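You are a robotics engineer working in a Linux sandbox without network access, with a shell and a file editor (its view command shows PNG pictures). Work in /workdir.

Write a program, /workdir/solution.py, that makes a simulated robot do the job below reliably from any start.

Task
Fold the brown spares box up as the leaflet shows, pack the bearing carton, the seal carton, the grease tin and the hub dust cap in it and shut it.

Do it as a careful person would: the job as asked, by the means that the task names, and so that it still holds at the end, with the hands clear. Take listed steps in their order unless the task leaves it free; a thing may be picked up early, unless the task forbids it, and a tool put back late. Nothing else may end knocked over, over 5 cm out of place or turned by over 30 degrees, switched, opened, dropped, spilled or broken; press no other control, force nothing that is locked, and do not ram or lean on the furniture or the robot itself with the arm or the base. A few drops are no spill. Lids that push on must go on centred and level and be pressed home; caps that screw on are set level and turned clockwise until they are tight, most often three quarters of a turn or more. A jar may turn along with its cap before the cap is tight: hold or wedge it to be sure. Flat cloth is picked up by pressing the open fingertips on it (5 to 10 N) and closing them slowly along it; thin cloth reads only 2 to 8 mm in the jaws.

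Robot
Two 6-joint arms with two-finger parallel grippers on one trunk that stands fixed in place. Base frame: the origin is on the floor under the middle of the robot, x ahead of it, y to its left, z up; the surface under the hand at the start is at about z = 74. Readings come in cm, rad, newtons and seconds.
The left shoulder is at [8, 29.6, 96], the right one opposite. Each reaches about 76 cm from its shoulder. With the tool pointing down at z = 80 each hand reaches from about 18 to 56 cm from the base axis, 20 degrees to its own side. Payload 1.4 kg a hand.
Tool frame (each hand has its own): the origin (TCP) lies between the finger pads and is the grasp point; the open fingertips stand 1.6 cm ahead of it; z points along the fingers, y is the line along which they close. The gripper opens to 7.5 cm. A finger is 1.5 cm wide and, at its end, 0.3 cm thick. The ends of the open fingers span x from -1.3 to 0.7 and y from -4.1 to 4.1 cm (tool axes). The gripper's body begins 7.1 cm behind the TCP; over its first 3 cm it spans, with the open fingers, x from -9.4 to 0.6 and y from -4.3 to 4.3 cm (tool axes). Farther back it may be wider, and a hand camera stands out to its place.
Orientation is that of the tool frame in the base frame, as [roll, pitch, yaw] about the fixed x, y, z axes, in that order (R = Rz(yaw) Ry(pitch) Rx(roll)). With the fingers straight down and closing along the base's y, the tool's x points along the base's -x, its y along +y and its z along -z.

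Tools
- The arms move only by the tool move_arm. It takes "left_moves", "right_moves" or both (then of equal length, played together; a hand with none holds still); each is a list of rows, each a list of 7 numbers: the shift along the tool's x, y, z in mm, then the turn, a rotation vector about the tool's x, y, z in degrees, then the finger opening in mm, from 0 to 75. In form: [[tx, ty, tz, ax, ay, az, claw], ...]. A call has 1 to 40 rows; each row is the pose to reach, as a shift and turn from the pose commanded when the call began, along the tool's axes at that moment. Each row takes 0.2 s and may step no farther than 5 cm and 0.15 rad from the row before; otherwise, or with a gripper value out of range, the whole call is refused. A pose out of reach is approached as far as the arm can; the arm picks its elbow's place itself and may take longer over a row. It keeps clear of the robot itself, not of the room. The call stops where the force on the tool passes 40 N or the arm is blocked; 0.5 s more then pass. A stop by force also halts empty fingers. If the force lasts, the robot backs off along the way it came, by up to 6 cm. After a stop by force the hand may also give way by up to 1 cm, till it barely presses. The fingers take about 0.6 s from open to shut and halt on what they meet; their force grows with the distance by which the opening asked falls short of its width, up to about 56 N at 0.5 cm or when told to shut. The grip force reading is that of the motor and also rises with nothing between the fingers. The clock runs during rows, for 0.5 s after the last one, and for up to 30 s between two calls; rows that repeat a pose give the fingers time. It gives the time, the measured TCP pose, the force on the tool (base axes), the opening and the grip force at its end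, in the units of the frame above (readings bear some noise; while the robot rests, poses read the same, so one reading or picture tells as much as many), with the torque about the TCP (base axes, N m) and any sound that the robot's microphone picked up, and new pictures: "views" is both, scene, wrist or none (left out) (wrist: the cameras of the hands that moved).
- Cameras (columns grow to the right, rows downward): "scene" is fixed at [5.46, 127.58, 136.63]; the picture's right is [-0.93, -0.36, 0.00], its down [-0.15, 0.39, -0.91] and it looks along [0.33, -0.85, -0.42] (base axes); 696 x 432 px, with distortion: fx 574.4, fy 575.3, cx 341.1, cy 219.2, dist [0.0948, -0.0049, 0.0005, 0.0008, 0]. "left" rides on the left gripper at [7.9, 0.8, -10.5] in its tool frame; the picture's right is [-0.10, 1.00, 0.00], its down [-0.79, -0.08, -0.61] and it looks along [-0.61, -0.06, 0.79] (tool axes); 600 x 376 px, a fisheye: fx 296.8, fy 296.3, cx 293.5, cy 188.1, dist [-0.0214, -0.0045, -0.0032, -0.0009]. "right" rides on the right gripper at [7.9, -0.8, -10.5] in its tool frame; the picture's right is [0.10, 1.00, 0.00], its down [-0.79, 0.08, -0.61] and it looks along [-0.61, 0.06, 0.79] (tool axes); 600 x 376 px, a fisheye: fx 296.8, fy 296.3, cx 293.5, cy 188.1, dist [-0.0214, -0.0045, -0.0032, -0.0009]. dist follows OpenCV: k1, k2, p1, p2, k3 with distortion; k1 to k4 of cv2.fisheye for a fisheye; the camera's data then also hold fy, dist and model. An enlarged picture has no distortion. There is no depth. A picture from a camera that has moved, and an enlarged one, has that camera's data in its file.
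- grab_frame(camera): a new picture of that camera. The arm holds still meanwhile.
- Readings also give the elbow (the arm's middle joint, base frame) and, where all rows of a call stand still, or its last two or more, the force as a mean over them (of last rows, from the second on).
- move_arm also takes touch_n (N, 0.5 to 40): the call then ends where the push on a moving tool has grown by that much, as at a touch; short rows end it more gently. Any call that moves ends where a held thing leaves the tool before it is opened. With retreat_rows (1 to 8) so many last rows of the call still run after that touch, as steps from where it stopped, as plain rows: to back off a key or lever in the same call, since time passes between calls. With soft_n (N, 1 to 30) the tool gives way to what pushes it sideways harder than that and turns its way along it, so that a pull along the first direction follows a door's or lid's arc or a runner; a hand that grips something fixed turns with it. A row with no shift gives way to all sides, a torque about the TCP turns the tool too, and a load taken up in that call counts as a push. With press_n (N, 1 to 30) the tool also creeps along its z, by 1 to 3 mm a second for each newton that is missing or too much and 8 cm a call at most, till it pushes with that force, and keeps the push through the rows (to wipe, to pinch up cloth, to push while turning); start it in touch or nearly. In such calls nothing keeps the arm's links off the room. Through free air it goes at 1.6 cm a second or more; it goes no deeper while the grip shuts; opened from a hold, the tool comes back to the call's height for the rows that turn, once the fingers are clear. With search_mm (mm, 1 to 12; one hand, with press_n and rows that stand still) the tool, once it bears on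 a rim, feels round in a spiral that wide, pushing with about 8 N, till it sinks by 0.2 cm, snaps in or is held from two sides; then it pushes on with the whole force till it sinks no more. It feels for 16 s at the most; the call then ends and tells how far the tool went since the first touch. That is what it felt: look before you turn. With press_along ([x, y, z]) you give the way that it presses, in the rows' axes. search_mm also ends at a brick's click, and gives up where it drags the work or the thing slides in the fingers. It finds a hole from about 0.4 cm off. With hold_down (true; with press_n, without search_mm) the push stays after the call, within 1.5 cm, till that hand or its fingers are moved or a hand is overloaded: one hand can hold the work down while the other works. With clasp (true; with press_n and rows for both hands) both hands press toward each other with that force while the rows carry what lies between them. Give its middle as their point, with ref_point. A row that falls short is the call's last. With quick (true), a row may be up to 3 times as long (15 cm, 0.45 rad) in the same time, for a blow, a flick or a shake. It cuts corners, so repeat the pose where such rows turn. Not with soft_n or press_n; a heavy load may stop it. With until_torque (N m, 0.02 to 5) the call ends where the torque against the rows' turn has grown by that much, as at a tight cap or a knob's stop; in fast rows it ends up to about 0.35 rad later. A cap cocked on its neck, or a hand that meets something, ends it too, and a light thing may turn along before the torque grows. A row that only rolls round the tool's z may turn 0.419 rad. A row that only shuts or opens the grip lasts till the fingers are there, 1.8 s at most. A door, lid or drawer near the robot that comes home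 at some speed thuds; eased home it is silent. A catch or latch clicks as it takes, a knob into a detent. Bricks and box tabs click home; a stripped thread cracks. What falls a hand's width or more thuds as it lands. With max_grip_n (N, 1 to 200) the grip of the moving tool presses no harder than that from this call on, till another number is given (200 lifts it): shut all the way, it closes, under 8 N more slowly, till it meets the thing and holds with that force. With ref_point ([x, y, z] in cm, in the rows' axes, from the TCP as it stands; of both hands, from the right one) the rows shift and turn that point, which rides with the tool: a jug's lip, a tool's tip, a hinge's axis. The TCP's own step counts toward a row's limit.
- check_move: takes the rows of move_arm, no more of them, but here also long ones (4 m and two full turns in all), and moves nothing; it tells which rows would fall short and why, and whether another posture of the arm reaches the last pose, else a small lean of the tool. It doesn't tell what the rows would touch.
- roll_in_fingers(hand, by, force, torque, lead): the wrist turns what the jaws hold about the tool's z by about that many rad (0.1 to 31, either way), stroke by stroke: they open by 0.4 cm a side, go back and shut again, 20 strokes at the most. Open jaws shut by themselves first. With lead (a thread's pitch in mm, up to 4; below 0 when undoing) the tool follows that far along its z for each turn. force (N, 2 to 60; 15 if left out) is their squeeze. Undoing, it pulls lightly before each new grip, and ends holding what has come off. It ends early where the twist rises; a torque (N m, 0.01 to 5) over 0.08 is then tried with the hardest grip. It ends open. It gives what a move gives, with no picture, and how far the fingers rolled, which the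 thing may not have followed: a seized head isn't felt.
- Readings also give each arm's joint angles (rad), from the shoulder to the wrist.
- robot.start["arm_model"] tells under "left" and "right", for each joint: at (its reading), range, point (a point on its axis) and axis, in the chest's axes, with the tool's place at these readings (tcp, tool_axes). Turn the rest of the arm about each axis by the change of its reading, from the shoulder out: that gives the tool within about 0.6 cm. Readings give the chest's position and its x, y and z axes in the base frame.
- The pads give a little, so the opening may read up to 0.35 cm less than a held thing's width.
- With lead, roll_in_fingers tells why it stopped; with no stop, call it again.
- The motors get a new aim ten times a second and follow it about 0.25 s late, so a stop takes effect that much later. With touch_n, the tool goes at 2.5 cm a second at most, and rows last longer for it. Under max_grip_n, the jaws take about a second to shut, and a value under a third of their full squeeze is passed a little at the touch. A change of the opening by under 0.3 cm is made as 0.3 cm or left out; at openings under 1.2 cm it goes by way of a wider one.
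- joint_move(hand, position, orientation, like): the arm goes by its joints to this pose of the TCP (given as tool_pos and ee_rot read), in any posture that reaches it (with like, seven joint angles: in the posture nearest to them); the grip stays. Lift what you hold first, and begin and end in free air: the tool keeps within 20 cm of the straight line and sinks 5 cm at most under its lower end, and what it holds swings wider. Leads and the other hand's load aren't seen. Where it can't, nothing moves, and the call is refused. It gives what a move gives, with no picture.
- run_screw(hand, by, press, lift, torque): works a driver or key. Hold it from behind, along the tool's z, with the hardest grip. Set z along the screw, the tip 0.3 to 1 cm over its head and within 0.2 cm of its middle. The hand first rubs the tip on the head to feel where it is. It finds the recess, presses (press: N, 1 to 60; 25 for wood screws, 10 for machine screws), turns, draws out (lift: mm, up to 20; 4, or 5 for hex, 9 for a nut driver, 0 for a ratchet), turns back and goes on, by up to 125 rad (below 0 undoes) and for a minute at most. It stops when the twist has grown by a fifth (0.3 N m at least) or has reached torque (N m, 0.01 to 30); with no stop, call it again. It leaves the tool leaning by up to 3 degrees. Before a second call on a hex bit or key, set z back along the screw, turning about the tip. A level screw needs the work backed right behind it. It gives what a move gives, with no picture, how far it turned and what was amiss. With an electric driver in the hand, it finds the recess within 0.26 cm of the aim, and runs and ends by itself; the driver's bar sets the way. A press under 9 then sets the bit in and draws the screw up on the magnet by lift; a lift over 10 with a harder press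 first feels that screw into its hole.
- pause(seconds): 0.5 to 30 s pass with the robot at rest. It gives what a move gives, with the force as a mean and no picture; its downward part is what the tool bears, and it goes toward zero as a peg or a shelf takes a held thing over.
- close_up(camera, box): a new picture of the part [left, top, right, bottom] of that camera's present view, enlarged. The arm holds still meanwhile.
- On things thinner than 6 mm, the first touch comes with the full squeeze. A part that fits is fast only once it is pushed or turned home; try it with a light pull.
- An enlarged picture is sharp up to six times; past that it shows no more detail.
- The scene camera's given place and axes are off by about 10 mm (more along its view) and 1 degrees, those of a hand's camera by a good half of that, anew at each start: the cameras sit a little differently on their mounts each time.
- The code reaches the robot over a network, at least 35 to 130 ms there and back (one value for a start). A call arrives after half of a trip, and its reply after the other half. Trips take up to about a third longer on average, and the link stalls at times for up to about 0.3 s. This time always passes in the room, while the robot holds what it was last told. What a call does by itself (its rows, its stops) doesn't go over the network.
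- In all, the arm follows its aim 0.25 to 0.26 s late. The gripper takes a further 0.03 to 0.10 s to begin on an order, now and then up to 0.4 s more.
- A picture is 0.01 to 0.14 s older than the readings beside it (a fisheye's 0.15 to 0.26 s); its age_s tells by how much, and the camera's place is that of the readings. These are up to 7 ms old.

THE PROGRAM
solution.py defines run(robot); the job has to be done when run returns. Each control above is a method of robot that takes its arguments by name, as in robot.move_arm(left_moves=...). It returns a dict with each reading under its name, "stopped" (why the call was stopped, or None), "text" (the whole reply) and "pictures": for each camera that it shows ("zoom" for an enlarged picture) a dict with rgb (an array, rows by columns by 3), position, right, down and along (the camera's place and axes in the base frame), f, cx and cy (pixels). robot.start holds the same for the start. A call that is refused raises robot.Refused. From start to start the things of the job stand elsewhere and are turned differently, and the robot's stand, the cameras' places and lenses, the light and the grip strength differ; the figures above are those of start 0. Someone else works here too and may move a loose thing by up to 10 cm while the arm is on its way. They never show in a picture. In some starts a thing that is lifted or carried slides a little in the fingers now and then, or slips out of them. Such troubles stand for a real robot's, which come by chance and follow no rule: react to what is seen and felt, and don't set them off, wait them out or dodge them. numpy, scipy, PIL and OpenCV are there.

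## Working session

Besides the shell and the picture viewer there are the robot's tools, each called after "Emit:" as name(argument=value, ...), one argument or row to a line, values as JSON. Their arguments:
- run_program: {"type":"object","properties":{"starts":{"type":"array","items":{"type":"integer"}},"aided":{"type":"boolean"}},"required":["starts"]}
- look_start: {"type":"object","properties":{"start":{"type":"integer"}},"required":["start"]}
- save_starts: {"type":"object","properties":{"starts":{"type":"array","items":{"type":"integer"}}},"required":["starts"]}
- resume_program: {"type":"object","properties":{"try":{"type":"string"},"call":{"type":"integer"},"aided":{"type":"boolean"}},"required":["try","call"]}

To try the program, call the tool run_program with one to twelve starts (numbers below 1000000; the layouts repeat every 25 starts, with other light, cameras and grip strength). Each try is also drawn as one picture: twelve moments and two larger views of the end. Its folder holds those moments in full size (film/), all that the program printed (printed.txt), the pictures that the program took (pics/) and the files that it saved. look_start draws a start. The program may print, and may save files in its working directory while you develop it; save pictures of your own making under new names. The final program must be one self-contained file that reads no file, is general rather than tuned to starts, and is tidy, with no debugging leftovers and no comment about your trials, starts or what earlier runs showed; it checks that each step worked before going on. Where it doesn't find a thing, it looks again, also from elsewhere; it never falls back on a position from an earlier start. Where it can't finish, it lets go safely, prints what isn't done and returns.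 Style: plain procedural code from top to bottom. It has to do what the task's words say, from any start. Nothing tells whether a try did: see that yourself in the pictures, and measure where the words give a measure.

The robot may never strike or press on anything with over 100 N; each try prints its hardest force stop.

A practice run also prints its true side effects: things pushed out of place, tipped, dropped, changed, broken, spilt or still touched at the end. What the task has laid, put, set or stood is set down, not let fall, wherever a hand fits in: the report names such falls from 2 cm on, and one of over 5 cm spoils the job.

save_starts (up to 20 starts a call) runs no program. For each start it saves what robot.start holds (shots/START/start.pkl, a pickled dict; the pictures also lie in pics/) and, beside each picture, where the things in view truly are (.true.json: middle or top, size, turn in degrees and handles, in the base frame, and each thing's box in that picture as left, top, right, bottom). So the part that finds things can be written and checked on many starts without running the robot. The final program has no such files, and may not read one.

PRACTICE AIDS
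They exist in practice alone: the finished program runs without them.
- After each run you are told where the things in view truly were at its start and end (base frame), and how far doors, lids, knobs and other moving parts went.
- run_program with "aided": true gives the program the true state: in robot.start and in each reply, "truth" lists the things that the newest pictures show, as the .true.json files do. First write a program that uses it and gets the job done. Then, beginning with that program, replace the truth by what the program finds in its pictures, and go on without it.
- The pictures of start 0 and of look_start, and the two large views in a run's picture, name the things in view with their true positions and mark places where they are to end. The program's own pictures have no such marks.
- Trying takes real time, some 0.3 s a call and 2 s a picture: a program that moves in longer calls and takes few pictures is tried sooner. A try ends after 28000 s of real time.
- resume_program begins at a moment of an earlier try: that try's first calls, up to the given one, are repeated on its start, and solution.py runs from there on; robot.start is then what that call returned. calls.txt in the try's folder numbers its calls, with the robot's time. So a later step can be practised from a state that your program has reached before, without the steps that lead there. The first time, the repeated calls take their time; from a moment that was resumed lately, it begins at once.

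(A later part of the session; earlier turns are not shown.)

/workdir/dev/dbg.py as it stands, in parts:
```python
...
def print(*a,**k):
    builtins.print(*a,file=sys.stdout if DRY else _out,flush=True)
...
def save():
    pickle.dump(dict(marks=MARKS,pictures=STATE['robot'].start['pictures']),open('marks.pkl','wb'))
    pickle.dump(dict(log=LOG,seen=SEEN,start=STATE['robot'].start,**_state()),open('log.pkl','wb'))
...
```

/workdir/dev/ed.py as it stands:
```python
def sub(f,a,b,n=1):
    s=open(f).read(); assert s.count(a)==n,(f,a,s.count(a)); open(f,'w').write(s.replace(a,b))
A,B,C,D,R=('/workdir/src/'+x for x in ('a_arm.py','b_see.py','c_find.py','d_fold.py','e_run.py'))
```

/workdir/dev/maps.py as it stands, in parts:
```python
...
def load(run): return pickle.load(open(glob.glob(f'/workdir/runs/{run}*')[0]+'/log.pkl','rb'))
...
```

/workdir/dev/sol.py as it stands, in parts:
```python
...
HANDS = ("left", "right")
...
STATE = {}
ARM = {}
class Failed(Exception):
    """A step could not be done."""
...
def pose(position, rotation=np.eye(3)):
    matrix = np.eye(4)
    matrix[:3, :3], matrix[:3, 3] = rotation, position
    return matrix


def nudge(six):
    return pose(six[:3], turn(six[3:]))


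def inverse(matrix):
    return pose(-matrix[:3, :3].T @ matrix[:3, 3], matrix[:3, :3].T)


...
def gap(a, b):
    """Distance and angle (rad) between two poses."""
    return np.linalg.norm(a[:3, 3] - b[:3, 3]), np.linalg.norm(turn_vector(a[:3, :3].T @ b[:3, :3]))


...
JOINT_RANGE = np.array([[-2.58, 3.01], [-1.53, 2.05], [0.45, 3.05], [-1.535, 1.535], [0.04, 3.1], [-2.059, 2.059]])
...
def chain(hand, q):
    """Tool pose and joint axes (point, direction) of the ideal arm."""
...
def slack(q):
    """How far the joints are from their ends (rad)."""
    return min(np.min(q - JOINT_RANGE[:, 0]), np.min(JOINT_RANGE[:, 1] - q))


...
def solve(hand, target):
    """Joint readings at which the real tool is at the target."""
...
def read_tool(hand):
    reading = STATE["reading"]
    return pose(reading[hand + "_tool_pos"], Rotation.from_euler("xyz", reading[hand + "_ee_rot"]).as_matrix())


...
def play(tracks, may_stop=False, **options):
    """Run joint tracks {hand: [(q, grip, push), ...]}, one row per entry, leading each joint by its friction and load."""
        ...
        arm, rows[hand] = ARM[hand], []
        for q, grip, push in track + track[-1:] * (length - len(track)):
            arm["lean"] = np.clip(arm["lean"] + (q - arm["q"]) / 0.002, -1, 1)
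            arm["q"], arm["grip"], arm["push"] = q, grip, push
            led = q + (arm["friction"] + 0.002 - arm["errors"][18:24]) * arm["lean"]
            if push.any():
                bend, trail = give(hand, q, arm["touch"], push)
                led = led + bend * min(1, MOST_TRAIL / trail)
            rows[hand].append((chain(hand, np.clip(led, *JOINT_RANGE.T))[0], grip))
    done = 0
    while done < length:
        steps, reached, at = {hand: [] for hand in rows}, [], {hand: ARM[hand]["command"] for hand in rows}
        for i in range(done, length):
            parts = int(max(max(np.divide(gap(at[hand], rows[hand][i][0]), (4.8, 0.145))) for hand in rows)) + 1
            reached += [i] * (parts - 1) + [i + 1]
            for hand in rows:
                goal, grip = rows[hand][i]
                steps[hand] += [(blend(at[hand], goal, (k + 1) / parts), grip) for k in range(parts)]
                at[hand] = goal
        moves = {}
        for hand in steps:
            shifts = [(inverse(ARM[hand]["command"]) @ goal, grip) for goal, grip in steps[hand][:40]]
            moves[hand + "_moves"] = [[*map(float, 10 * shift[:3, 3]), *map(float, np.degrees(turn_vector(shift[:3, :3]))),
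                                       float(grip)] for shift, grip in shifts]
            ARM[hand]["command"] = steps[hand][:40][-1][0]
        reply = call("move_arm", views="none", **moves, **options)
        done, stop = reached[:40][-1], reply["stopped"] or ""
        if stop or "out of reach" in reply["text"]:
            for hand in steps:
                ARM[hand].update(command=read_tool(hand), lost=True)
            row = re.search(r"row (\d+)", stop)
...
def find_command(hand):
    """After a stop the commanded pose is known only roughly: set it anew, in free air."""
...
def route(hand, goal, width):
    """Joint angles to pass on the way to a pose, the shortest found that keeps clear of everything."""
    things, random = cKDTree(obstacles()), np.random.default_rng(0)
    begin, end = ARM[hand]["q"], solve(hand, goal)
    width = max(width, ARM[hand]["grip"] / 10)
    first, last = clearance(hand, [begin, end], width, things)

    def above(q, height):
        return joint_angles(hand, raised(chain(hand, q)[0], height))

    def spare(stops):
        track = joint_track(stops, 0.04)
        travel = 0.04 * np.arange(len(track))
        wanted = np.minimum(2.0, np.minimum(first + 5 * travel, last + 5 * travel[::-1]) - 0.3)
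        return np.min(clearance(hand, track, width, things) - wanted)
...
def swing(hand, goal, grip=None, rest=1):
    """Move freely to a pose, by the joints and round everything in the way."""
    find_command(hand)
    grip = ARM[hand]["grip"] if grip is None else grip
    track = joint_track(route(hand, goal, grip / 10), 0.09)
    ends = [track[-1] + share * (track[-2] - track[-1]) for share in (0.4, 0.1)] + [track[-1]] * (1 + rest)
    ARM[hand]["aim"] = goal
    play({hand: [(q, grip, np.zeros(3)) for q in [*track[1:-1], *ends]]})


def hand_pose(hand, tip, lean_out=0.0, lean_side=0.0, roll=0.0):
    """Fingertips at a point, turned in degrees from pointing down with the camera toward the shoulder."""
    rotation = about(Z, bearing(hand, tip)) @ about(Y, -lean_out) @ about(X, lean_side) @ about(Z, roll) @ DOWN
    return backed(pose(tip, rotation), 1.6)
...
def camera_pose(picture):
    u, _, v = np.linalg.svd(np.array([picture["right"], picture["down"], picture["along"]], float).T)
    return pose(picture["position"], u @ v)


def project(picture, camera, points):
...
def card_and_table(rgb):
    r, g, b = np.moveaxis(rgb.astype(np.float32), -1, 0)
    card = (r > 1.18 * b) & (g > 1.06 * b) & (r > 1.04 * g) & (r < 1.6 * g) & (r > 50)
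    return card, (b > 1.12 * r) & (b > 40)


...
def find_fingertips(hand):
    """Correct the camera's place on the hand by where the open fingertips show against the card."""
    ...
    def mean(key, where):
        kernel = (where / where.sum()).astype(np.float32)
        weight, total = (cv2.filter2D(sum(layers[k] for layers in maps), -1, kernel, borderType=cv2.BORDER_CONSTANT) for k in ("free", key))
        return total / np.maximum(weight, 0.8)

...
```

```bash
cd /workdir && cat runs/060_start3/out.txt | tail -20; ls runs/060_start3 runs/060_start3/pics | head -80; cat dev/dbg.py; cat dev/build.sh
```

```text
Not finished: the left fingertips were not seen.
    (42) end: box 46.4,9.8,-175  |
calls 42 t 82 cpu 4
runs/060_start3:
calls.txt
film
film.png
log.pkl
marks.pkl
out.txt
pics
printed.txt
solution.py

runs/060_start3/pics:
000_left.json
000_left.png
000_right.json
000_right.png
000_scene.json
000_scene.png
005_left.json
005_left.png
008_left.json
008_left.png
011_left.json
011_left.png
014_left.json
014_left.png
016_left.json
016_left.png
019_left.json
019_left.png
021_left.json
021_left.png
024_left.json
024_left.png
028_zoom.json
028_zoom.png
029_left.json
029_left.png
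034_zoom.json
034_zoom.png
035_left.json
035_left.png
040_zoom.json
040_zoom.png
041_left.json
041_left.png
046_zoom.json
046_zoom.png
047_left.json
047_left.png
054_scene.json
054_scene.png

# ---- development hooks
import pickle, time, os, sys, builtins, json, traceback, glob
DRY=os.environ.get('DRY')
LOG=[]; MARKS={}; SKIP=[]; TRUE={}; SEEN=[]
_out=open('out.txt','w')
def print(*a,**k):
    builtins.print(*a,file=sys.stdout if DRY else _out,flush=True)
def _copy(x): return pickle.loads(pickle.dumps(x))
_call=call
def call(name,**a):
    STATE['n']=STATE.get('n',0)+1
    r=_call(name,**a)
    for l in r.get('text','').splitlines():
        if 'heard' in l: print('  ~',STATE['n'],l[:120])
    for x in r.get('truth') or []: TRUE[x['name']]=dict(x,n=STATE['n'])
    LOG.append(dict(n=STATE['n'],name=name,args=a,r=r,aim={h:ARM[h]['aim'] for h in HANDS},cmd={h:ARM[h]['command'] for h in HANDS},tool={h:tool_now(h) for h in HANDS},cams={c:camera_now(c) for c in ('scene',)+HANDS} if 'mount' in ARM['right'] else None,box=_copy(BOX)))
    return r
def _state():
    s={k:v for k,v in STATE.items() if k!='robot'}; s['reading']={k:v for k,v in s['reading'].items() if k!='pictures'}
    return _copy(dict(ARM={h:{k:v for k,v in ARM[h].items() if k!='unwarp'} for h in HANDS},BOX=BOX,PARTS=PARTS,STATE=s))
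def mark(name):
    STATE['stage']=name; MARKS[STATE.get('n',0)]=_state()
def restore(robot,run,n):
    d=pickle.load(open(glob.glob(f'/workdir/runs/{run}*')[0]+'/marks.pkl','rb')); m=d['marks'][n]
    ARM.update(m['ARM']); BOX.update(m['BOX']); STATE.update(m['STATE']); PARTS.update(m['PARTS']); STATE['robot']=robot
    BOX.setdefault('pinched',set())
    robot.start['pictures']=d['pictures']; SKIP[:]=[STATE['stage']]; MARKS.update({k:v for k,v in d['marks'].items() if k<=n})
def save():
    pickle.dump(dict(marks=MARKS,pictures=STATE['robot'].start['pictures']),open('marks.pkl','wb'))
    pickle.dump(dict(log=LOG,seen=SEEN,start=STATE['robot'].start,**_state()),open('log.pkl','wb'))
SHORT={'near front ear':'nFe','far front ear':'fFe','near back ear':'nBe','far back ear':'fBe','near side':'nS','far side':'fS','front wall':'F','wall top':'top','inner wall':'inn','back wall':'B','lid':'lid','lid flap':'flap','far lid wing':'fW','near lid wing':'nW'}
def true_name(name):
    a,b=('right','left')[::BOX['mirror']]
    return 'brown spares box '+name.replace('near',a).replace('far',b)
def true_box(age=12):
    t=TRUE.get('brown spares box'); n=STATE['n']
    place=np.array([*t['centre'][:2],t['yaw']]) if t and n-t['n']<age else None
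    return place,{k:TRUE[true_name(k)]['now'] for k in SHORT if true_name(k) in TRUE and n-TRUE[true_name(k)]['n']<age}
def truth_line(age=1):
    place,ang=true_box(age); t=TRUE.get('brown spares box')
    return (f"box {place[0]},{place[1]},{place[2]:.0f} "+(f"tilt {t['tilt']} " if t['tilt'] else '') if place is not None else '')+' '.join(f'{SHORT[k]}={v:.0f}' for k,v in ang.items() if abs(v)>3 and abs(v-BOX['angles'][k])>3)
def gauge():
    if 'gauge' not in STATE:
        t=true_box(999)[0]
        STATE['gauge']=np.eye(4) if t is None else on_table(*BOX['place'])@inverse(on_table(*t))
        print('gauge',np.round(BOX['place']-t,1) if t is not None else None)
    return STATE['gauge']
def gauged(p):
    F=gauge()@on_table(*p); return np.array([F[0,3],F[1,3],np.degrees(np.arctan2(F[1,0],F[0,0]))])
def _pack(v): return {k:x for k,x in v.items() if k!='signs'}
def judge(views,names,place,angles,share):
    t,ang=true_box(); t=None if t is None else gauged(t)
    SEEN.append(dict(kind='box',n=STATE['n'],views=[_pack(v) for v in views],names=names,before=_copy(BOX),parts=_copy(PARTS),place=place,angles=angles,true=(t,ang)))
    e='' if t is None else 'err %.1f,%.1f,%.1f'%(*(place-t)[:2],wrap(place[2]-t[2]))
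    print(f"[{STATE['n']}] t{STATE['reading']['time_s']:.0f} {STATE.get('stage')}: {place[0]:.1f},{place[1]:.1f},{wrap(place[2]):.0f} {e} sh {share:.2f}",' '.join(f"{SHORT[k]}={angles[k]:.0f}({ang.get(k,np.nan):.0f})" for k in SHORT if k in names or abs(angles[k]-ang.get(k,angles[k]))>7))
def judge_part(name,view,place,score,quality):
    t=TRUE.get(name); t=gauged([*t['centre'][:2],t['yaw']]) if t and t['n']==STATE['n'] else None
    SEEN.append(dict(kind='part',n=STATE['n'],views=[view],name=name,before=_copy(BOX),parts=_copy(PARTS),place=place,true=t))
    e='' if t is None else 'err %.1f,%.1f,%.0f'%(*(place-t)[:2],(place[2]-t[2]+45)%90-45 if PARTS[name]['square'] else 0)
    print(f"[{STATE['n']}] {name} {place[0]:.1f},{place[1]:.1f} {e} score {score:.2f} q {quality:.2f}")
def show(name,w):
    print('  way',name,*([w['hand'],w['toward'].astype(int).tolist()[:2],w['lean'],w['shift']] if 'hand' in w else []),round(w['margin'],1))
def tell(label='',who=HANDS,cam='scene'):
    if not STATE.get('verbose',VERBOSE): return
    r=call('grab_frame',camera=cam); R=STATE['reading']
    F=inverse(box_frame())
    def one(h):
        q=read_joints(h); tau=STIFFNESS*(joint_angles(h,ARM[h]['command'])-q); w=np.array([1/.5,1/1.4,1/.9,1/.12,1/.09,1/.09])
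        force=np.linalg.lstsq(leverage(h,q,ARM[h]['touch'])*w[:,None],tau*w,rcond=None)[0]
        T=F@tool_now(h)
        g=lambda v,n:' '.join(f'{x:.{n}f}' for x in v)
        return f"{h[0]} tip({g(carry(T,ARM[h]['touch']),1)}) F({g(F[:3,:3]@force,0)}) o{R[h+'_opening']}"
    print(f"    ({STATE['n']}) {label}: {truth_line()} |",*[one(h) for h in HANDS if h in who and tool_now(h)[2,3]<92])
    return r
VERBOSE=True
def peek(hand,at,r=2.0):
    return enlarge(hand,carry(box_frame(),[np.add(at,[a,b,c]) for a in(-r,r) for b in(-r,r) for c in (-r/2,r/2)]))
if DRY:
    sys.path.insert(0,'/workdir/dev')
    import coll
    def audit(tracks):
        n=max(map(len,tracks.values())); worst={}
        def note(k,v):
            if v<worst.get(k[0],(1e9,))[0]: worst[k[0]]=(round(float(v),2),k[1])
        for i in range(0,n):
            c={}
            for h in HANDS:
                q,g=(tracks[h][min(i,len(tracks[h])-1)][:2] if h in tracks else (ARM[h]['q'],ARM[h]['grip']))
                c[h]=a=coll.capsules(globals(),h,q,g/10)
                if h in tracks:
                    m=np.minimum(q-JOINT_RANGE[:,0],JOINT_RANGE[:,1]-q); note(('slack',f'{h[0]} J{m.argmin()+1} row{i}/{n}'),m.min())
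                    d=coll.platform(a); note(('body',f'{h[0]} {coll.NAMES[a[3][d.argmin()]]} row{i}/{n}'),d.min())
                    w=true_tool(h,q,0)@inverse(chain(h,q)[0]); d=np.minimum(carry(w,a[0])[:,2],carry(w,a[1])[:,2])-a[2]-TABLE; d[a[3]==0]=99
                    note(('table',f'{h[0]} {coll.NAMES[a[3][d.argmin()]]} row{i}/{n}'),d.min())
            d=coll.arm_arm(c['left'],c['right']); a,b=np.unravel_index(d.argmin(),d.shape)
            note(('arms',f"{coll.NAMES[c['left'][3][a]]}-{coll.NAMES[c['right'][3][b]]} row{i}/{n}"),d.min())
        bad={k:v for k,v in worst.items() if v[0]<dict(slack=0.015,body=1.5,table=0.2,arms=1.5)[k]}
        if bad:
            f=sys._getframe(1); where=[]
            while f:
                if f.f_code.co_name not in('play','go','swing','<module>','audit') and 'solution' in f.f_code.co_filename: where.append(f'{f.f_code.co_name}:{f.f_lineno}')
                f=f.f_back
            print('  ! '+' '.join(where[:2]),bad)
    _play=play
    def play(tracks,**o):
        audit(tracks); return _play(tracks,**o)
    def call(name,**a):
        R=dict(STATE['reading'],stopped=None,text=''); STATE['n']=STATE.get('n',0)+1
        for h in HANDS:
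            T=chain(h,ARM[h]['q'])[0]
            R.update({h+'_tool_pos':T[:3,3],h+'_ee_rot':Rotation.from_matrix(T[:3,:3]).as_euler('xyz'),h+'_opening':ARM[h]['grip']/10})
        R['time_s']=R['time_s']+0.6+0.2*len(a.get('left_moves') or a.get('right_moves') or [])
        STATE['clicks']=2
        STATE['reading']=R; return R
    tell=peek=snap=save=check_box=expect_card=lambda *a,**k:None
    holds=sight_part=lambda *a:True
    def _things():
        o={}
        for f in glob.glob(f'/workdir/shots/{DRY}/pics/*.true.json'):
            t=json.load(open(f))
            for x in (t['things'] if isinstance(t,dict) else t): o[x['name']]=x
        return o
    def calibrate():
        t=_things()['brown spares box']
        BOX.update(pinched=set(),angles=dict.fromkeys(PANELS,0.0),place=np.array([*t['centre'][:2],t['yaw']]))
        BOX["mirror"] = 1 if np.cos(np.radians(BOX["place"][2])) < 0 else -1
        BOX["hands"] = HANDS[::BOX["mirror"]]
        for h in HANDS:
            ARM[h]["mount"] = inverse(read_tool(h)) @ camera_pose(STATE["robot"].start["pictures"][h]); swing(h,rest_pose(h))
        STATE['gauge']=np.eye(4); print('box',BOX['place'],BOX['mirror'])
    def survey():
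        for k,x in _things().items():
            if k in PARTS and 'place' not in PARTS[k]: PARTS[k]['place']=np.array([*x['centre'][:2],x['yaw']]); print(' ',k,PARTS[k]['place'])
        c=carry(box_frame(),8*Y)[1]; STATE['busy']=cKDTree([(x,y) for x in range(14,90) for y in (max(c-57,-68),min(c+60,70))])
    def look(*names):
        for hand in sorted(HANDS, key=lambda hand: ARM[hand]["aim"][2, 3]):
            v=viewpoint(hand, carry(box_frame(), (0, 6, 3)), 30,(26, 32, 20, 38, 14, 8, 2))
            if gap(v,rest_pose(hand))[0]<0.01: print('  ! no viewpoint',hand)
            swing(hand, v, rest=2)
        print(f"[{STATE['n']}] t{STATE['reading']['time_s']:.0f} {STATE.get('stage')}",np.round(BOX['place'],1))
    _pinch_up=pinch_up
    def pinch_up(name):
        _pinch_up(name); BOX['angles']['inner wall' if name=='wall top' else name]=26
def _skipping(f,after=None):
    def g(*a):
        if SKIP: return
        f(*a)
        if after: after()
    return g
calibrate=_skipping(calibrate,lambda:(gauge(),mark('survey')))
_survey=survey
def survey():
    if SKIP and SKIP[0]!='survey': return
    SKIP.clear(); _survey()
    for k in PARTS:
        if k in TRUE:
            e=PARTS[k]['place'][:2]-gauged([*TRUE[k]['centre'][:2],0])[:2]
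            if np.abs(e).max()>1: print('  survey err',k,e.round(1))
look=_skipping(look)
_work=work
STOP=[]
def _staged(what,step):
    def marked(*a):
        mark(what)
        if what in STOP: raise KeyboardInterrupt
        return step(*a)
    return marked
def work(what,panels,step,*a):
    if SKIP and SKIP[0]!=what: return
    SKIP.clear(); _work(what,panels,_staged(what,step),*a)
_move_part=move_part
def move_part(name,step):
    what=f'{step.__name__} {name}'
    if SKIP and SKIP[0]!=what: return
    SKIP.clear(); print(f"[{STATE['n']}]",what); _move_part(name,_staged(what,step))
_run=run; _start_arms=start_arms
RESUME=None
def start_arms(robot):
    if RESUME: restore(robot,*RESUME)
    else: _start_arms(robot)
def run(robot):
    t=time.process_time()
    try: _run(robot); tell('end')
    except KeyboardInterrupt: print('stopped at',STATE['stage'],STATE['n'])
    except Exception: print(traceback.format_exc()[-1500:])
    finally: save(); print('calls',STATE['n'],'t',round(STATE['reading']['time_s']),'cpu',round(time.process_time()-t))
#!/bin/bash
# build.sh ['python lines']  -> solution.py with dev hooks ; build.sh final -> clean
cd /workdir
if [ "$1" = final ]; then cat src/*.py | grep -v "# dev$" > solution.py; else (cat src/*.py dev/dbg.py; if [ -f "$1" ]; then cat "$1"; else echo "$1"; fi) > solution.py; fi
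python3 -m py_compile solution.py && cat src/*.py | grep -v "# dev$" > dev/sol.py
```

```bash
cd /workdir && python3 - <<'E'
from PIL import Image
ims=[Image.open(f'runs/060_start3/pics/{n}_zoom.png') for n in ('028','034','040','046')]
print([i.size for i in ims])
w=max(i.size[0] for i in ims); h=max(i.size[1] for i in ims)
M=Image.new('RGB',(2*w,2*h))
for k,i in enumerate(ims): M.paste(i,((k%2)*w,(k//2)*h))
M.thumbnail((1400,1400)); M.save('/tmp/a.png')
E
```

```text
[(600, 600), (600, 600), (600, 600), (600, 600)]
```

View /tmp/a.png

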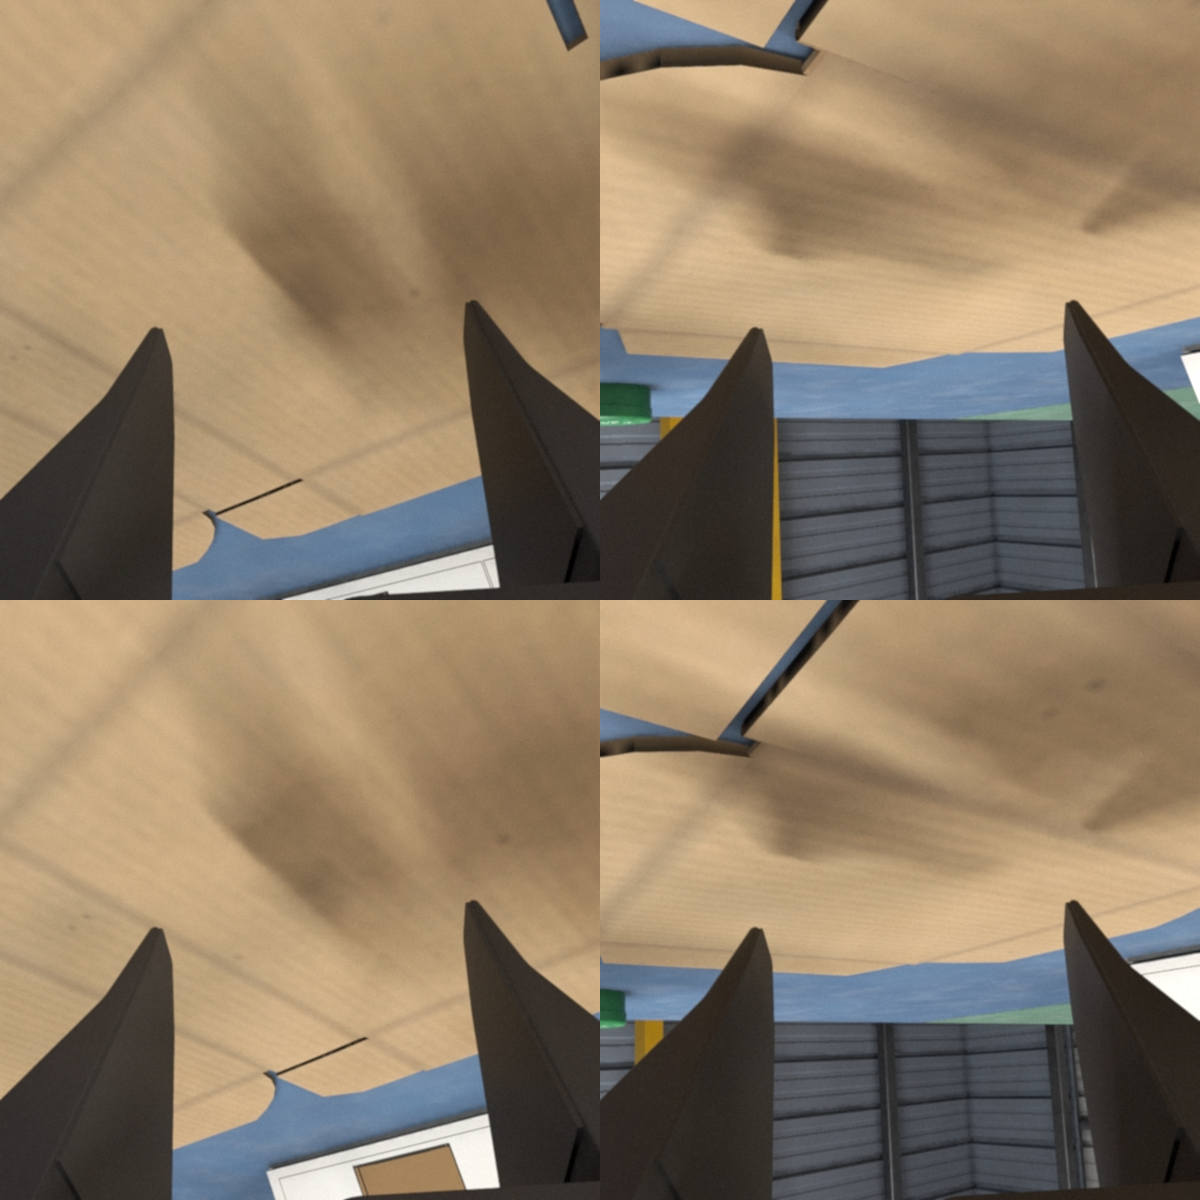

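```bash
cd /workdir && dev/build.sh '' && python3 - <<'E'
import sys,pickle,glob; sys.path.insert(0,'dev')
from sol import *
import sol
for run in sorted(glob.glob('runs/060_start*')):
    d=pickle.load(open(run+'/log.pkl','rb'))
    for e in d['log']:
        if e['name']!='close_up': continue
        hand=e['args']['camera']; picture=e['r']['pictures']['zoom']; S=d['start']
        T=pose(S[hand+'_tool_pos'],Rotation.from_euler('xyz',S[hand+'_ee_rot']).as_matrix())
        mount=inverse(T)@camera_pose(S['pictures'][hand])
        half=e['r'].get(hand+'_opening',7.5)/2+0.156
        tips = np.array([[0.55, -half, 1.43], [0.55, half, 1.43]])
        red = gaussian_filter(picture["rgb"][..., 0].astype(np.float32), 1.0)
        scale, seen = picture["f"] / 14, []
        card = card_and_table(cv2.blur(picture["rgb"], (5, 5)))[0]
        _, labels = cv2.connectedComponents(cv2.morphologyEx((~card).astype(np.uint8), cv2.MORPH_OPEN, np.ones((7, 7))))
        why=''
        for column, row in project(picture, mount, tips):
            left, top = max(int(column - 2.2 * scale), 0), max(int(row - 2.2 * scale), 0)
            part = labels[top:int(row + 2.2 * scale), left:int(column + 2.2 * scale)]
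            rows, columns = np.nonzero(part == np.bincount(part[-1], minlength=2)[1:].argmax() + 1)
            if len(rows) < 200 or rows.min() < 0.4 * scale: why='A';break
            left, top = left + int(columns[rows.argmin()] - 0.4 * scale), top + int(rows.min() - 0.3 * scale)
            part = red[top:top + int(0.9 * scale), max(left, 0):left + int(0.9 * scale)]
            dark, bright = np.percentile(part, 5), np.median(part[:int(0.2 * scale)])
            rows, columns = np.nonzero(part < (dark + bright) / 2)
            if bright < 1.4 * dark or left < 0 or rows.min() < 2: why=f'B {dark} {bright} {rows.min()}';break
            end = rows < rows.min() + 0.2 * scale
            seen.append([left + columns[end].mean(), top + rows[end].mean()])
        if why: print(run,e['n'],hand,why,scale); continue
        fit = least_squares(lambda six: np.r_[(project(picture, mount @ nudge(six), tips) - seen).ravel() / 0.5,six[:3] / 0.8, six[3:] / 0.008], np.zeros(6))
        print(run,e['n'],hand,round(fit.cost,1),fit.x[:3].round(2),np.degrees(fit.x[3:]).round(2),np.round(np.array(seen)-project(picture,mount,tips)).tolist(),picture['rgb'][450,130],picture['rgb'][200,300])
E
```

```text
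runs/060_start0 21 left 3.6 [0.39 0.34 1.82] [-0.07  0.13 -0.56] [[-45.0, -27.0], [5.0, -28.0]] [152 125  92] [127  98  68]
runs/060_start0 43 right 0.2 [-0.21  0.44 -0.04] [-0.04 -0.03  0.12] [[10.0, -19.0], [9.0, -19.0]] [203 192 184] [100  77  55]
runs/060_start1 21 left 0.6 [-0.2  -0.09  0.65] [ 0.02 -0.04  0.27] [[1.0, 3.0], [18.0, -1.0]] [38 33 27] [140 113  83]
runs/060_start1 43 right 1.8 [0.27 0.47 1.31] [-0.04  0.06 -0.27] [[-31.0, -32.0], [4.0, -26.0]] [165 144 111] [168 148 116]
runs/060_start2 21 left 0.5 [ 0.01 -0.41 -0.53] [ 0.05 -0.02  0.25] [[6.0, 20.0], [-7.0, 20.0]] [52 45 39] [147 117  85]
runs/060_start2 43 right 0.7 [ 0.02 -0.28  0.84] [ 0.02  0.01 -0.12] [[-13.0, 8.0], [9.0, 11.0]] [149 111  71] [120  90  63]
runs/060_start3 21 left A 44.0
runs/060_start3 26 left B 45.8632926940918 139.70513916015625 0 44.0
runs/060_start3 31 left A 44.0
runs/060_start3 36 left B 46.63957214355469 71.14896392822266 0 44.0
runs/060_start4 21 left 1.1 [ 0.13 -0.19  0.07] [-0.02  0.08 -0.64] [[-7.0, 6.0], [-5.0, 10.0]] [39 35 30] [136 113  85]
runs/060_start4 43 right 0.5 [ 0.24  0.27 -0.7 ] [-0.02  0.02  0.01] [[-2.0, -8.0], [-18.0, -9.0]] [175 148 115] [157 133 100]
runs/060_start5 21 left 1.4 [0.14 0.43 0.1 ] [-0.07  0.11 -0.7 ] [[-8.0, -22.0], [-5.0, -19.0]] [38 34 28] [110  87  65]
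runs/060_start5 43 right 0.7 [ 0.25 -0.29 -0.52] [ 0.   -0.01  0.4 ] [[-5.0, 16.0], [-17.0, 12.0]] [ 98 116 139] [157 127  93]
runs/060_start6 21 left 0.3 [-0.27 -0.05  0.03] [-0.01  0.   -0.28] [[12.0, 1.0], [13.0, 3.0]] [44 37 33] [140 113  82]
runs/060_start6 43 right 0.5 [-0.05 -0.32  0.  ] [ 0.   -0.04  0.43] [[2.0, 15.0], [3.0, 12.0]] [182 152 113] [163 137 102]
runs/060_start7 21 left B 47.81234359741211 125.65147399902344 0 43.93571428571429
runs/060_start7 26 left 2.4 [-0.56 -0.03 -1.23] [ 0.04 -0.11  0.61] [[37.0, 7.0], [10.0, 6.0]] [42 32 22] [126  98  69]
runs/060_start7 48 right 1.5 [-0.08  0.41 -1.18] [-0.04 -0.04  0.32] [[17.0, -11.0], [-10.0, -14.0]] [55 46 38] [104  79  54]
```

```bash
cd /workdir && python3 - <<'E'
import sys; sys.path.insert(0,'/workdir/dev')
from ed import *
sub(B,'''    card = card_and_table(cv2.blur(picture["rgb"], (5, 5)))[0]
    _, labels = cv2.connectedComponents(cv2.morphologyEx((~card).astype(np.uint8), cv2.MORPH_OPEN, np.ones((7, 7))))
    for column, row in project(picture, mount, tips):
        left, top = max(int(column - 2.2 * scale), 0), max(int(row - 2.2 * scale), 0)
        part = labels[top:int(row + 2.2 * scale), left:int(column + 2.2 * scale)]
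        rows, columns = np.nonzero(part == np.bincount(part[-1], minlength=2)[1:].argmax() + 1)
''','''    for column, row in project(picture, mount, tips):
        left, top = max(int(column - 2.2 * scale), 0), max(int(row - 2.2 * scale), 0)
        part = red[top:int(row + 2.6 * scale), left:int(column + 2.2 * scale)]
        dark, bright = np.percentile(part, 2), np.median(part[:int(scale)])
        finger = cv2.morphologyEx((part < 0.62 * dark + 0.38 * bright).astype(np.uint8), cv2.MORPH_OPEN, np.ones((7, 7)))
        labels = cv2.connectedComponents(finger)[1]
        rows, columns = np.nonzero(labels == np.bincount(labels[-1], minlength=2)[1:].argmax() + 1)
''')
E
dev/build.sh '' && cat > dev/tips.py <<'E'
import sys,pickle,glob; sys.path.insert(0,'/workdir/dev')
import sol
from sol import *
sol.adjust=lambda:None
for run in sorted(glob.glob(sys.argv[1])):
    try: d=pickle.load(open(run+'/log.pkl','rb'))
    except Exception: continue
    out=[]
    for e in d['log']:
        if e['name']!='close_up' or e['n']>70 or e['args']['camera']=='scene': continue
        hand=e['args']['camera']; picture=e['r']['pictures']['zoom']; S=d['start']
        T=pose(S[hand+'_tool_pos'],Rotation.from_euler('xyz',S[hand+'_ee_rot']).as_matrix())
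        m=inverse(T)@camera_pose(S['pictures'][hand])
        ARM[hand]=dict(mount=m); STATE.update(views=[],reading=e['r'] if hand+'_opening' in e['r'] else {hand+'_opening':7.5})
        sol.enlarge=lambda *a:picture; sol.tool_now=lambda h:np.eye(4)
        ok=find_fingertips(hand); out.append(f"{e['n']}{hand[0]} {(inverse(m)@ARM[hand]['mount'])[:3,3].round(2) if ok else 'FAIL'}")
    print(run,*out)
E
python3 dev/tips.py 'runs/0[56]*' 2>&1 | tail -22
```

```text
runs/050_start8
runs/051_start8
runs/052_start8
runs/053_start8
runs/054_start8
runs/055_start8
runs/056_start8 21l [ 0.39 -0.88  0.65] 43r [ 0.55 -0.27 -0.22]
runs/057_start8 21l [ 0.39 -0.88  0.65] 43r [ 0.55 -0.27 -0.21]
runs/058_start8
runs/059_start12 21l [ 0.53  0.07 -0.09] 43r [-0.56 -0.41 -0.73]
runs/059_start4 21l [ 0.13 -0.19  0.07] 43r [ 0.24  0.27 -0.7 ]
runs/059_start7 21l [-0.56 -0.03 -1.25] 26l [-0.56 -0.03 -1.24] 48r [-0.08  0.41 -1.17]
runs/060_start0 21l [0.39 0.34 1.82] 43r [-0.21  0.44 -0.04]
runs/060_start1 21l [-0.2  -0.08  0.65] 43r [0.27 0.47 1.31]
runs/060_start2 21l [ 0.01 -0.41 -0.53] 43r [ 0.02 -0.28  0.84]
runs/060_start3 21l [-0.    0.2  -1.07] 26l [-0.01  0.2  -1.07] 31l [-0.01  0.2  -1.07] 36l [-0.01  0.19 -1.06]
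runs/060_start4 21l [ 0.13 -0.19  0.08] 43r [ 0.24  0.27 -0.7 ]
runs/060_start5 21l [0.14 0.43 0.1 ] 43r [ 0.25 -0.29 -0.52]
runs/060_start6 21l [-0.27 -0.05  0.03] 43r [-0.05 -0.32  0.  ]
runs/060_start7 21l [-0.56 -0.03 -1.25] 26l [-0.56 -0.03 -1.23] 48r [-0.08  0.41 -1.18]
```

```bash
cd /workdir && python3 - <<'E'
import sys; sys.path.insert(0,'/workdir/dev')
from ed import *
sub(A,'''            rows[hand].append((chain(hand, np.clip(led, *JOINT_RANGE.T))[0], grip))
    done = 0
    while done < length:
        steps,''','''            rows[hand].append((chain(hand, np.clip(led, *JOINT_RANGE.T))[0], grip))
        arm["row"] = rows[hand][-1]
    done = 0
    while done < length:
        for hand in HANDS:  # a stop also ends the push of the hand that holds the work down
            if hand not in rows and ARM[hand]["push"].any() and gap(ARM[hand]["command"], ARM[hand]["row"][0])[0] > 0.1:
                rows[hand] = [ARM[hand]["row"]] * length
        steps,''')
sub(A,'''            for hand in steps:
                ARM[hand].update(command=read_tool(hand), lost=True)
''','''            for hand in HANDS if stop else steps:
                ARM[hand].update(command=read_tool(hand), lost=True)
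''')
sub(A,'''            for hand in steps:
                ARM[hand]["stops"] +=''','''            for hand in tracks:
                ARM[hand]["stops"] +=''')
sub(A,'''    begin, end = ARM[hand]["q"], solve(hand, goal)
''','''    begin, end = ARM[hand]["q"], solve(hand, goal)
    if slack(end) < -0.02:
        raise Failed(f"a pose is out of the {hand} hand's reach")
''')
sub(A,'''    play({hand: [(q, grip, np.zeros(3)) for q in [*track[1:-1], *ends]]})
''','''    play({hand: [(q, grip, np.zeros(3)) for q in [*track[1:-1], *ends]]})
    if max(np.divide(gap(read_tool(hand), ARM[hand]["command"]), (3.5, 0.12))) > 1:
        print("  off its command", hand, np.round(gap(read_tool(hand), ARM[hand]["command"]), 2))  # dev
        ARM[hand]["lost"] = True
        find_command(hand)
''')
E
sed -n 1,200p runs/060_start1/out.txt | grep -n -E 'front wall|Try|cut|way|pinched' | sed -n 12,60p | cut -c1-170
```

```text
72:[297] t708 the front wall: 40.3,-4.6,13 err 0.0,0.1,0.1 sh 0.97 fS=92(83) F=40(42) inn=56(52)
74:cut short: stopped in row 18 (right hand): the held thing left the tool; the commanded pose is now the measured one
75:    (308) pinched: box 40.4,-4.2,15 nFe=90 fFe=90 nBe=94 fS=85 F=90 top=26 inn=120 | r tip(4.4 -8.4 4.2) F(-1 -1 -17) o1.64
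76:[315] t748 the front wall: 40.4,-3.4,13 err 0.2,0.6,-0.2 sh 0.96 fFe=77(84) F=46(51) top=0(9) inn=82(70)
78:    (326) pinched: box 40.1,-1.1,14 nFe=96 fFe=96 nBe=93 nS=92 F=83 inn=126 | r tip(4.4 -6.8 4.7) F(-1 -3 -22) o2.32
79:[332] t786 the front wall: 40.2,-1.4,13 err 0.0,0.3,0.4 sh 0.96 fFe=77(87) F=46(51) inn=78(73)
80:  way near side left [0, -1] 0 0 6
81:  way far side right [0, 1] 15 0 6
83:Trying again: the left hand missed the card.
84:[342] t810 the front wall: 40.4,-1.4,13 err 0.2,0.2,0.4 sh 0.96 fFe=77(87) F=46(51) inn=78(73)
85:  way near side left [0, -1] 0 0 6
86:  way far side right [0, 1] 15 0 6
88:Trying again: the left hand missed the card.
89:[352] t835 the front wall: 40.4,-1.4,13 err 0.2,0.2,0.4 sh 0.97 fFe=77(87) F=48(51) inn=77(73)
90:  way near side left [0, -1] 0 0 6
91:  way far side right [0, 1] 15 0 6
93:Trying again: the left hand missed the card.
94:[362] t859 the front wall: 40.4,-1.5,13 err 0.2,0.1,0.7 sh 0.97 fFe=77(87) F=48(51) inn=76(73)
95:  way near side left [0, -1] 0 0 6
96:  way far side right [0, 1] 15 0 6
98:Trying again: the left hand missed the card.
99:[372] t884 the front wall: 40.3,-1.5,13 err 0.2,0.1,0.5 sh 0.96 fFe=77(87) F=48(51) inn=76(73)
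100:  way near side left [0, -1] 0 0 6
101:  way far side right [0, 1] 15 0 6
103:Trying again: the left hand missed the card.
104:[382] t908 the front wall: 40.4,-1.5,13 err 0.2,0.1,0.5 sh 0.97 fFe=77(87) F=48(51) inn=76(73)
105:  way near side left [0, -1] 0 0 6
106:  way far side right [0, 1] 15 0 6
108:Trying again: the left hand missed the card.
109:[392] t932 the front wall: 40.4,-1.5,13 err 0.2,0.2,0.5 sh 0.97 fFe=77(87) F=48(51) inn=76(73)
110:  way near side left [0, -1] 0 0 6
111:  way far side right [0, 1] 15 0 6
113:Trying again: the left hand missed the card.
114:[402] t956 the front wall: 40.3,-1.5,13 err 0.2,0.1,0.4 sh 0.96 fFe=77(87) F=48(51) inn=76(73)
115:  way near side left [0, -1] 0 0 6
116:  way far side right [0, 1] 15 0 6
118:Trying again: the left hand missed the card.
119:[412] t981 the front wall: 40.4,-1.5,13 err 0.2,0.2,0.4 sh 0.97 fFe=77(87) F=48(51) inn=76(73)
120:  way near side left [0, -1] 0 0 6
121:  way far side right [0, 1] 15 0 6
123:Trying again: the left hand missed the card.
124:[422] t1005 the front wall: 40.3,-1.5,13 err 0.2,0.1,0.5 sh 0.97 fFe=77(87) F=48(51) inn=76(73)
125:Not finished: the front wall could not be done.
```

```bash
cd /workdir && dev/L 060_start1 333 340 | cut -c1-220; dev/ang 060_start1 'side' 300 345 | tail -8; python3 - <<'E'
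import pickle
d=pickle.load(open('/workdir/runs/060_start1/log.pkl','rb'))
for e in d['log']:
    if e['n'] in (335,336,337,338):
        print(e['n'],e['name'],{k:v for k,v in e['args'].items() if 'moves' not in k}, e['r'].get('left_opening'),e['r'].get('left_finger_force'),e['box']['angles']['near side'], [r[6] for r in e['args'].get('left_moves',[])])
E
```

```text
333 t790 r 15 tip 20.2 -33.2 23.8 aim 20.0 -33.0 24.0 rot -0 -1 -1 F 5 4 -4 o 3.0 q -0.32 0.01 1.76 1.34 1.61 -0.09 
334 t794 l 15 tip 6.8 -2.3 17.8 aim 9.2 -0.0 8.9 rot -17 4 -0 F 4 10 -2 o 3.5 q 0.92 0.56 1.31 1.00 1.58 -0.39 
336 t797 l 9 tip 5.6 -3.8 12.7 aim 8.9 -0.0 3.4 rot -17 4 -1 F 1 1 1 o 0.0 q 0.91 0.67 1.33 0.87 1.58 -0.39 
337 t801 l 14 tip 4.0 -2.7 26.1 aim 6.2 -2.7 16.5 rot -17 3 -1 F -1 -2 -2 o 1.5 q 0.83 0.33 1.40 0.84 1.48 -0.40 
338 t802 l 5 tip 4.4 -1.6 30.0 aim 6.2 -2.7 21.5 rot -17 3 -1 F 4 4 -5 o 1.5 q 0.82 0.33 1.24 1.02 1.48 -0.41 
339 t806 l 13 tip 8.2 18.9 28.2 aim 9.9 17.0 24.9 rot -17 4 -0 F -2 -3 4 o 1.5 q 0.41 -0.39 2.01 0.98 1.31 -0.10 
left side 300:83 309:86 323:90
right side 300:83 309:86 323:90
335 grab_frame {'camera': 'left'} None None 85.0 []
336 move_arm {'views': 'none', 'max_grip_n': 200} 0.0 46.3 85.0 [35.0, 35.0, 35.0, 35.0, 35.0, 17.5, 0.0, 0.0, 0.0]
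337 move_arm {'views': 'none'} 1.5 0.0 85.0 [1.6666666666666665, 3.333333333333333, 5.0, 6.666666666666666, 8.333333333333334, 10.0, 11.666666666666666, 13.333333333333332, 15.0, 15.0, 15.0, 15.0, 15.0, 15.0]
338 move_arm {'views': 'none'} 1.5 0.1 85.0 [15.0, 15.0, 15.0, 15.0, 15.0]
```

```bash
cd /workdir && cat > dev/pinches.py <<'E'
import pickle,glob,sys,numpy as np
for run in sorted(glob.glob(sys.argv[1])):
    L=pickle.load(open(run+'/log.pkl','rb'))['log']
    for i,e in enumerate(L):
        a=e['args']
        if a.get('max_grip_n')==20 and e['name']=='move_arm':
            h='left' if 'left_moves' in a else 'right'
            g=a[h+'_moves'][-1][6]
            if g<20: continue
            s=''
            for f in L[i:i+12]:
                if f['name']!='move_arm': continue
                if abs(f['args'].get(h+'_moves',[[0]*7])[-1][6]-g)>0.01: break
                s+=f" {f['r'][h+'_opening']-g/10:.2f}/{f['r'][h+'_finger_force']:.0f}"+('*' if f['r']['stopped'] else '')
            before={}; after={}
            for f in L[:i]:
                for x in f['r'].get('truth') or []:
                    if 'now' in x: before[x['name']]=x['now']
            k=0
            for f in L[i+4:i+24]:
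                if f['name']=='grab_frame' and f['args']['camera']!='scene':
                    k+=1
                    for x in f['r'].get('truth') or []:
                        if 'now' in x: after[x['name']]=x['now']
                    if k==2: break
            ch=' '.join(f"{n[17:]} {before.get(n,0):.0f}>{v:.0f}" for n,v in after.items() if abs(v-before.get(n,0))>6 and 'ear' not in n)
            print(run[5:].replace('_start','/'),e['n'],h[0],f'{g:.0f}',s,'|',ch)
E
python3 dev/pinches.py 'runs/060*'
```

```text
060/0 120 r 46  2.13/16 2.10/17 2.06/16 1.62/11 0.13/0 0.13/0 -0.18/0 | right side 0>14
060/0 175 r 46  1.55/14 1.32/12 0.53/12 0.23/15 0.13/10 0.06/6 | right side 16>36
060/0 207 r 46  1.69/17 1.66/17 1.62/16 0.74/10 0.33/16 0.13/14 -0.08/2* | left side 0>27
060/0 251 l 51  1.80/16 1.76/16 1.49/14 0.51/10 0.17/10 0.00/2 | inner wall 0>22
060/0 376 l 38  1.61/11 1.44/16 0.79/12 0.22/13 0.22/16 0.18/15 0.08/10 | 
060/0 420 l 38  1.88/16 1.81/16 1.71/16 1.24/11 0.25/16 0.18/12 0.11/11 | right lid wing 1>27
060/0 463 r 38  2.07/16 2.03/17 1.96/16 1.22/10 0.26/16 0.16/13 0.06/8 | 
060/1 137 l 46  1.84/16 1.81/17 1.69/13 0.71/11 0.29/16 0.22/15 0.15/11 | left side 0>26
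060/1 180 l 46  1.73/16 1.70/17 1.64/16 0.38/14 0.31/18 0.23/16 0.16/12 | right side 0>27
060/1 223 r 51  1.31/17 1.29/16 1.23/17 0.29/18 0.17/9 -0.02/0* | inner wall 0>23
060/2 148 r 46  1.03/11 0.50/19 0.44/18 0.33/16 0.27/17 0.19/13 0.16/11 | right side 0>27
060/2 181 r 46  1.87/18 1.84/18 1.78/19 0.33/20 0.33/20 0.24/16 0.19/13 | left side 0>27
060/2 224 l 51  1.59/16 0.53/12 0.28/15 0.25/13 0.11/6 0.00/1 | inner wall 0>24
060/2 353 l 38  0.85/10 0.26/11 0.26/11 0.26/16 0.26/16 0.20/13 0.15/9 | 
060/2 386 l 38  1.24/20 1.04/20 0.99/18 0.34/17 0.26/18 0.15/13 -0.11/0* 0.06/0 | right lid wing 0>23
060/2 431 r 38  2.23/18 2.20/16 2.11/18 0.74/9 0.27/20 0.21/15 0.18/9 | 
060/4 121 l 46  1.99/19 1.95/17 1.90/18 0.80/12 0.31/19 0.15/16 0.12/14 | left side 0>27
060/4 154 l 46  1.92/16 1.90/19 1.83/16 0.49/10 0.31/20 0.24/16 0.21/14 | right side 0>26
060/4 197 r 51  1.45/18 1.43/17 0.82/14 0.38/14 0.11/8 -0.01/3 | inner wall -0>22
060/4 309 r 38  1.34/16 1.14/19 1.10/17 0.36/12 0.27/17 0.18/13 0.15/12 | 
060/4 343 r 38  1.77/18 1.73/17 1.68/19 0.81/14 0.24/15 0.18/12 0.17/12 | left lid wing 0>28
060/4 386 l 38  2.34/17 2.32/16 2.25/16 0.96/4 0.25/19 0.20/16 0.15/13 | 
060/5 183 r 46  2.37/16 2.32/17 2.26/16 2.09/17 0.16/0 0.19/0 0.08/0 | right side 0>21
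060/5 226 r 46  1.95/16 1.95/16 1.87/16 1.50/13 0.27/17 0.22/16 0.22/15 | left side 0>25
060/5 269 l 51  1.68/17 1.65/16 1.48/15 0.95/12 0.14/10 0.00/3 | inner wall 0>23
060/5 381 l 38  1.91/16 1.88/17 1.80/16 1.18/11 0.26/16 0.20/14 0.15/13 | 
060/5 415 l 38  1.97/17 1.94/17 1.88/16 1.55/13 0.09/0 0.12/0 0.15/0 | right lid wing 0>15
060/5 458 r 38  2.25/16 2.23/16 2.14/17 1.64/13 0.24/12 0.21/16 0.13/15 | 
060/6 134 l 46  1.60/19 1.56/18 1.52/19 0.48/3 0.32/20 0.12/6* 0.08/6 | left side 0>25
060/6 168 l 46  1.60/16 1.32/19 1.28/17 0.32/16 0.32/20 0.12/5 0.16/5 | right side 0>28
060/6 211 r 51  1.45/18 1.41/17 1.01/13 0.29/16 0.09/12 -0.03/5 | inner wall 0>25
060/6 341 r 38  0.49/11 0.17/11 0.17/11 0.17/12 0.17/12 0.17/11 0.13/9 | 
060/6 375 r 38  1.41/13 1.17/16 0.69/16 0.37/17 0.13/13 0.13/13 0.09/11 | left lid wing 0>28
060/6 418 l 38  0.23/0 -0.05/1 | 
060/6 430 l 38  -0.05/0 -0.01/1 | 
060/6 452 l 38  -0.05/0 -0.01/1 | 
060/6 464 l 38  0.07/0 0.07/1 | 
060/6 486 l 38  0.23/0 -0.05/2 | 
060/6 498 l 38  -0.05/0 -0.05/1 | 
060/6 520 l 38  0.07/1 0.07/1 | 
060/6 532 l 38  -0.01/0 -0.01/1 | 
060/7 135 r 46  2.08/17 2.06/16 1.98/16 1.09/12 0.24/14 0.24/13 0.18/11 | right side 0>25
060/7 178 r 46  1.74/16 1.72/17 1.67/15 1.09/11 0.29/16 0.24/16 0.16/12 | left side 0>26
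060/7 221 l 51  1.46/16 1.43/16 1.35/16 0.86/12 0.16/8 -0.13/0 | inner wall 0>21
060/7 333 l 38  2.02/16 1.97/16 1.89/15 1.21/11 0.25/16 0.17/12 0.12/9 | 
060/7 367 l 38  1.89/16 1.86/16 1.81/16 1.27/12 0.25/16 0.17/13 0.15/11 | right lid wing 0>26
060/7 410 r 38  2.31/16 2.26/16 2.18/16 1.66/11 0.23/10 0.18/16 0.10/12 | 
```

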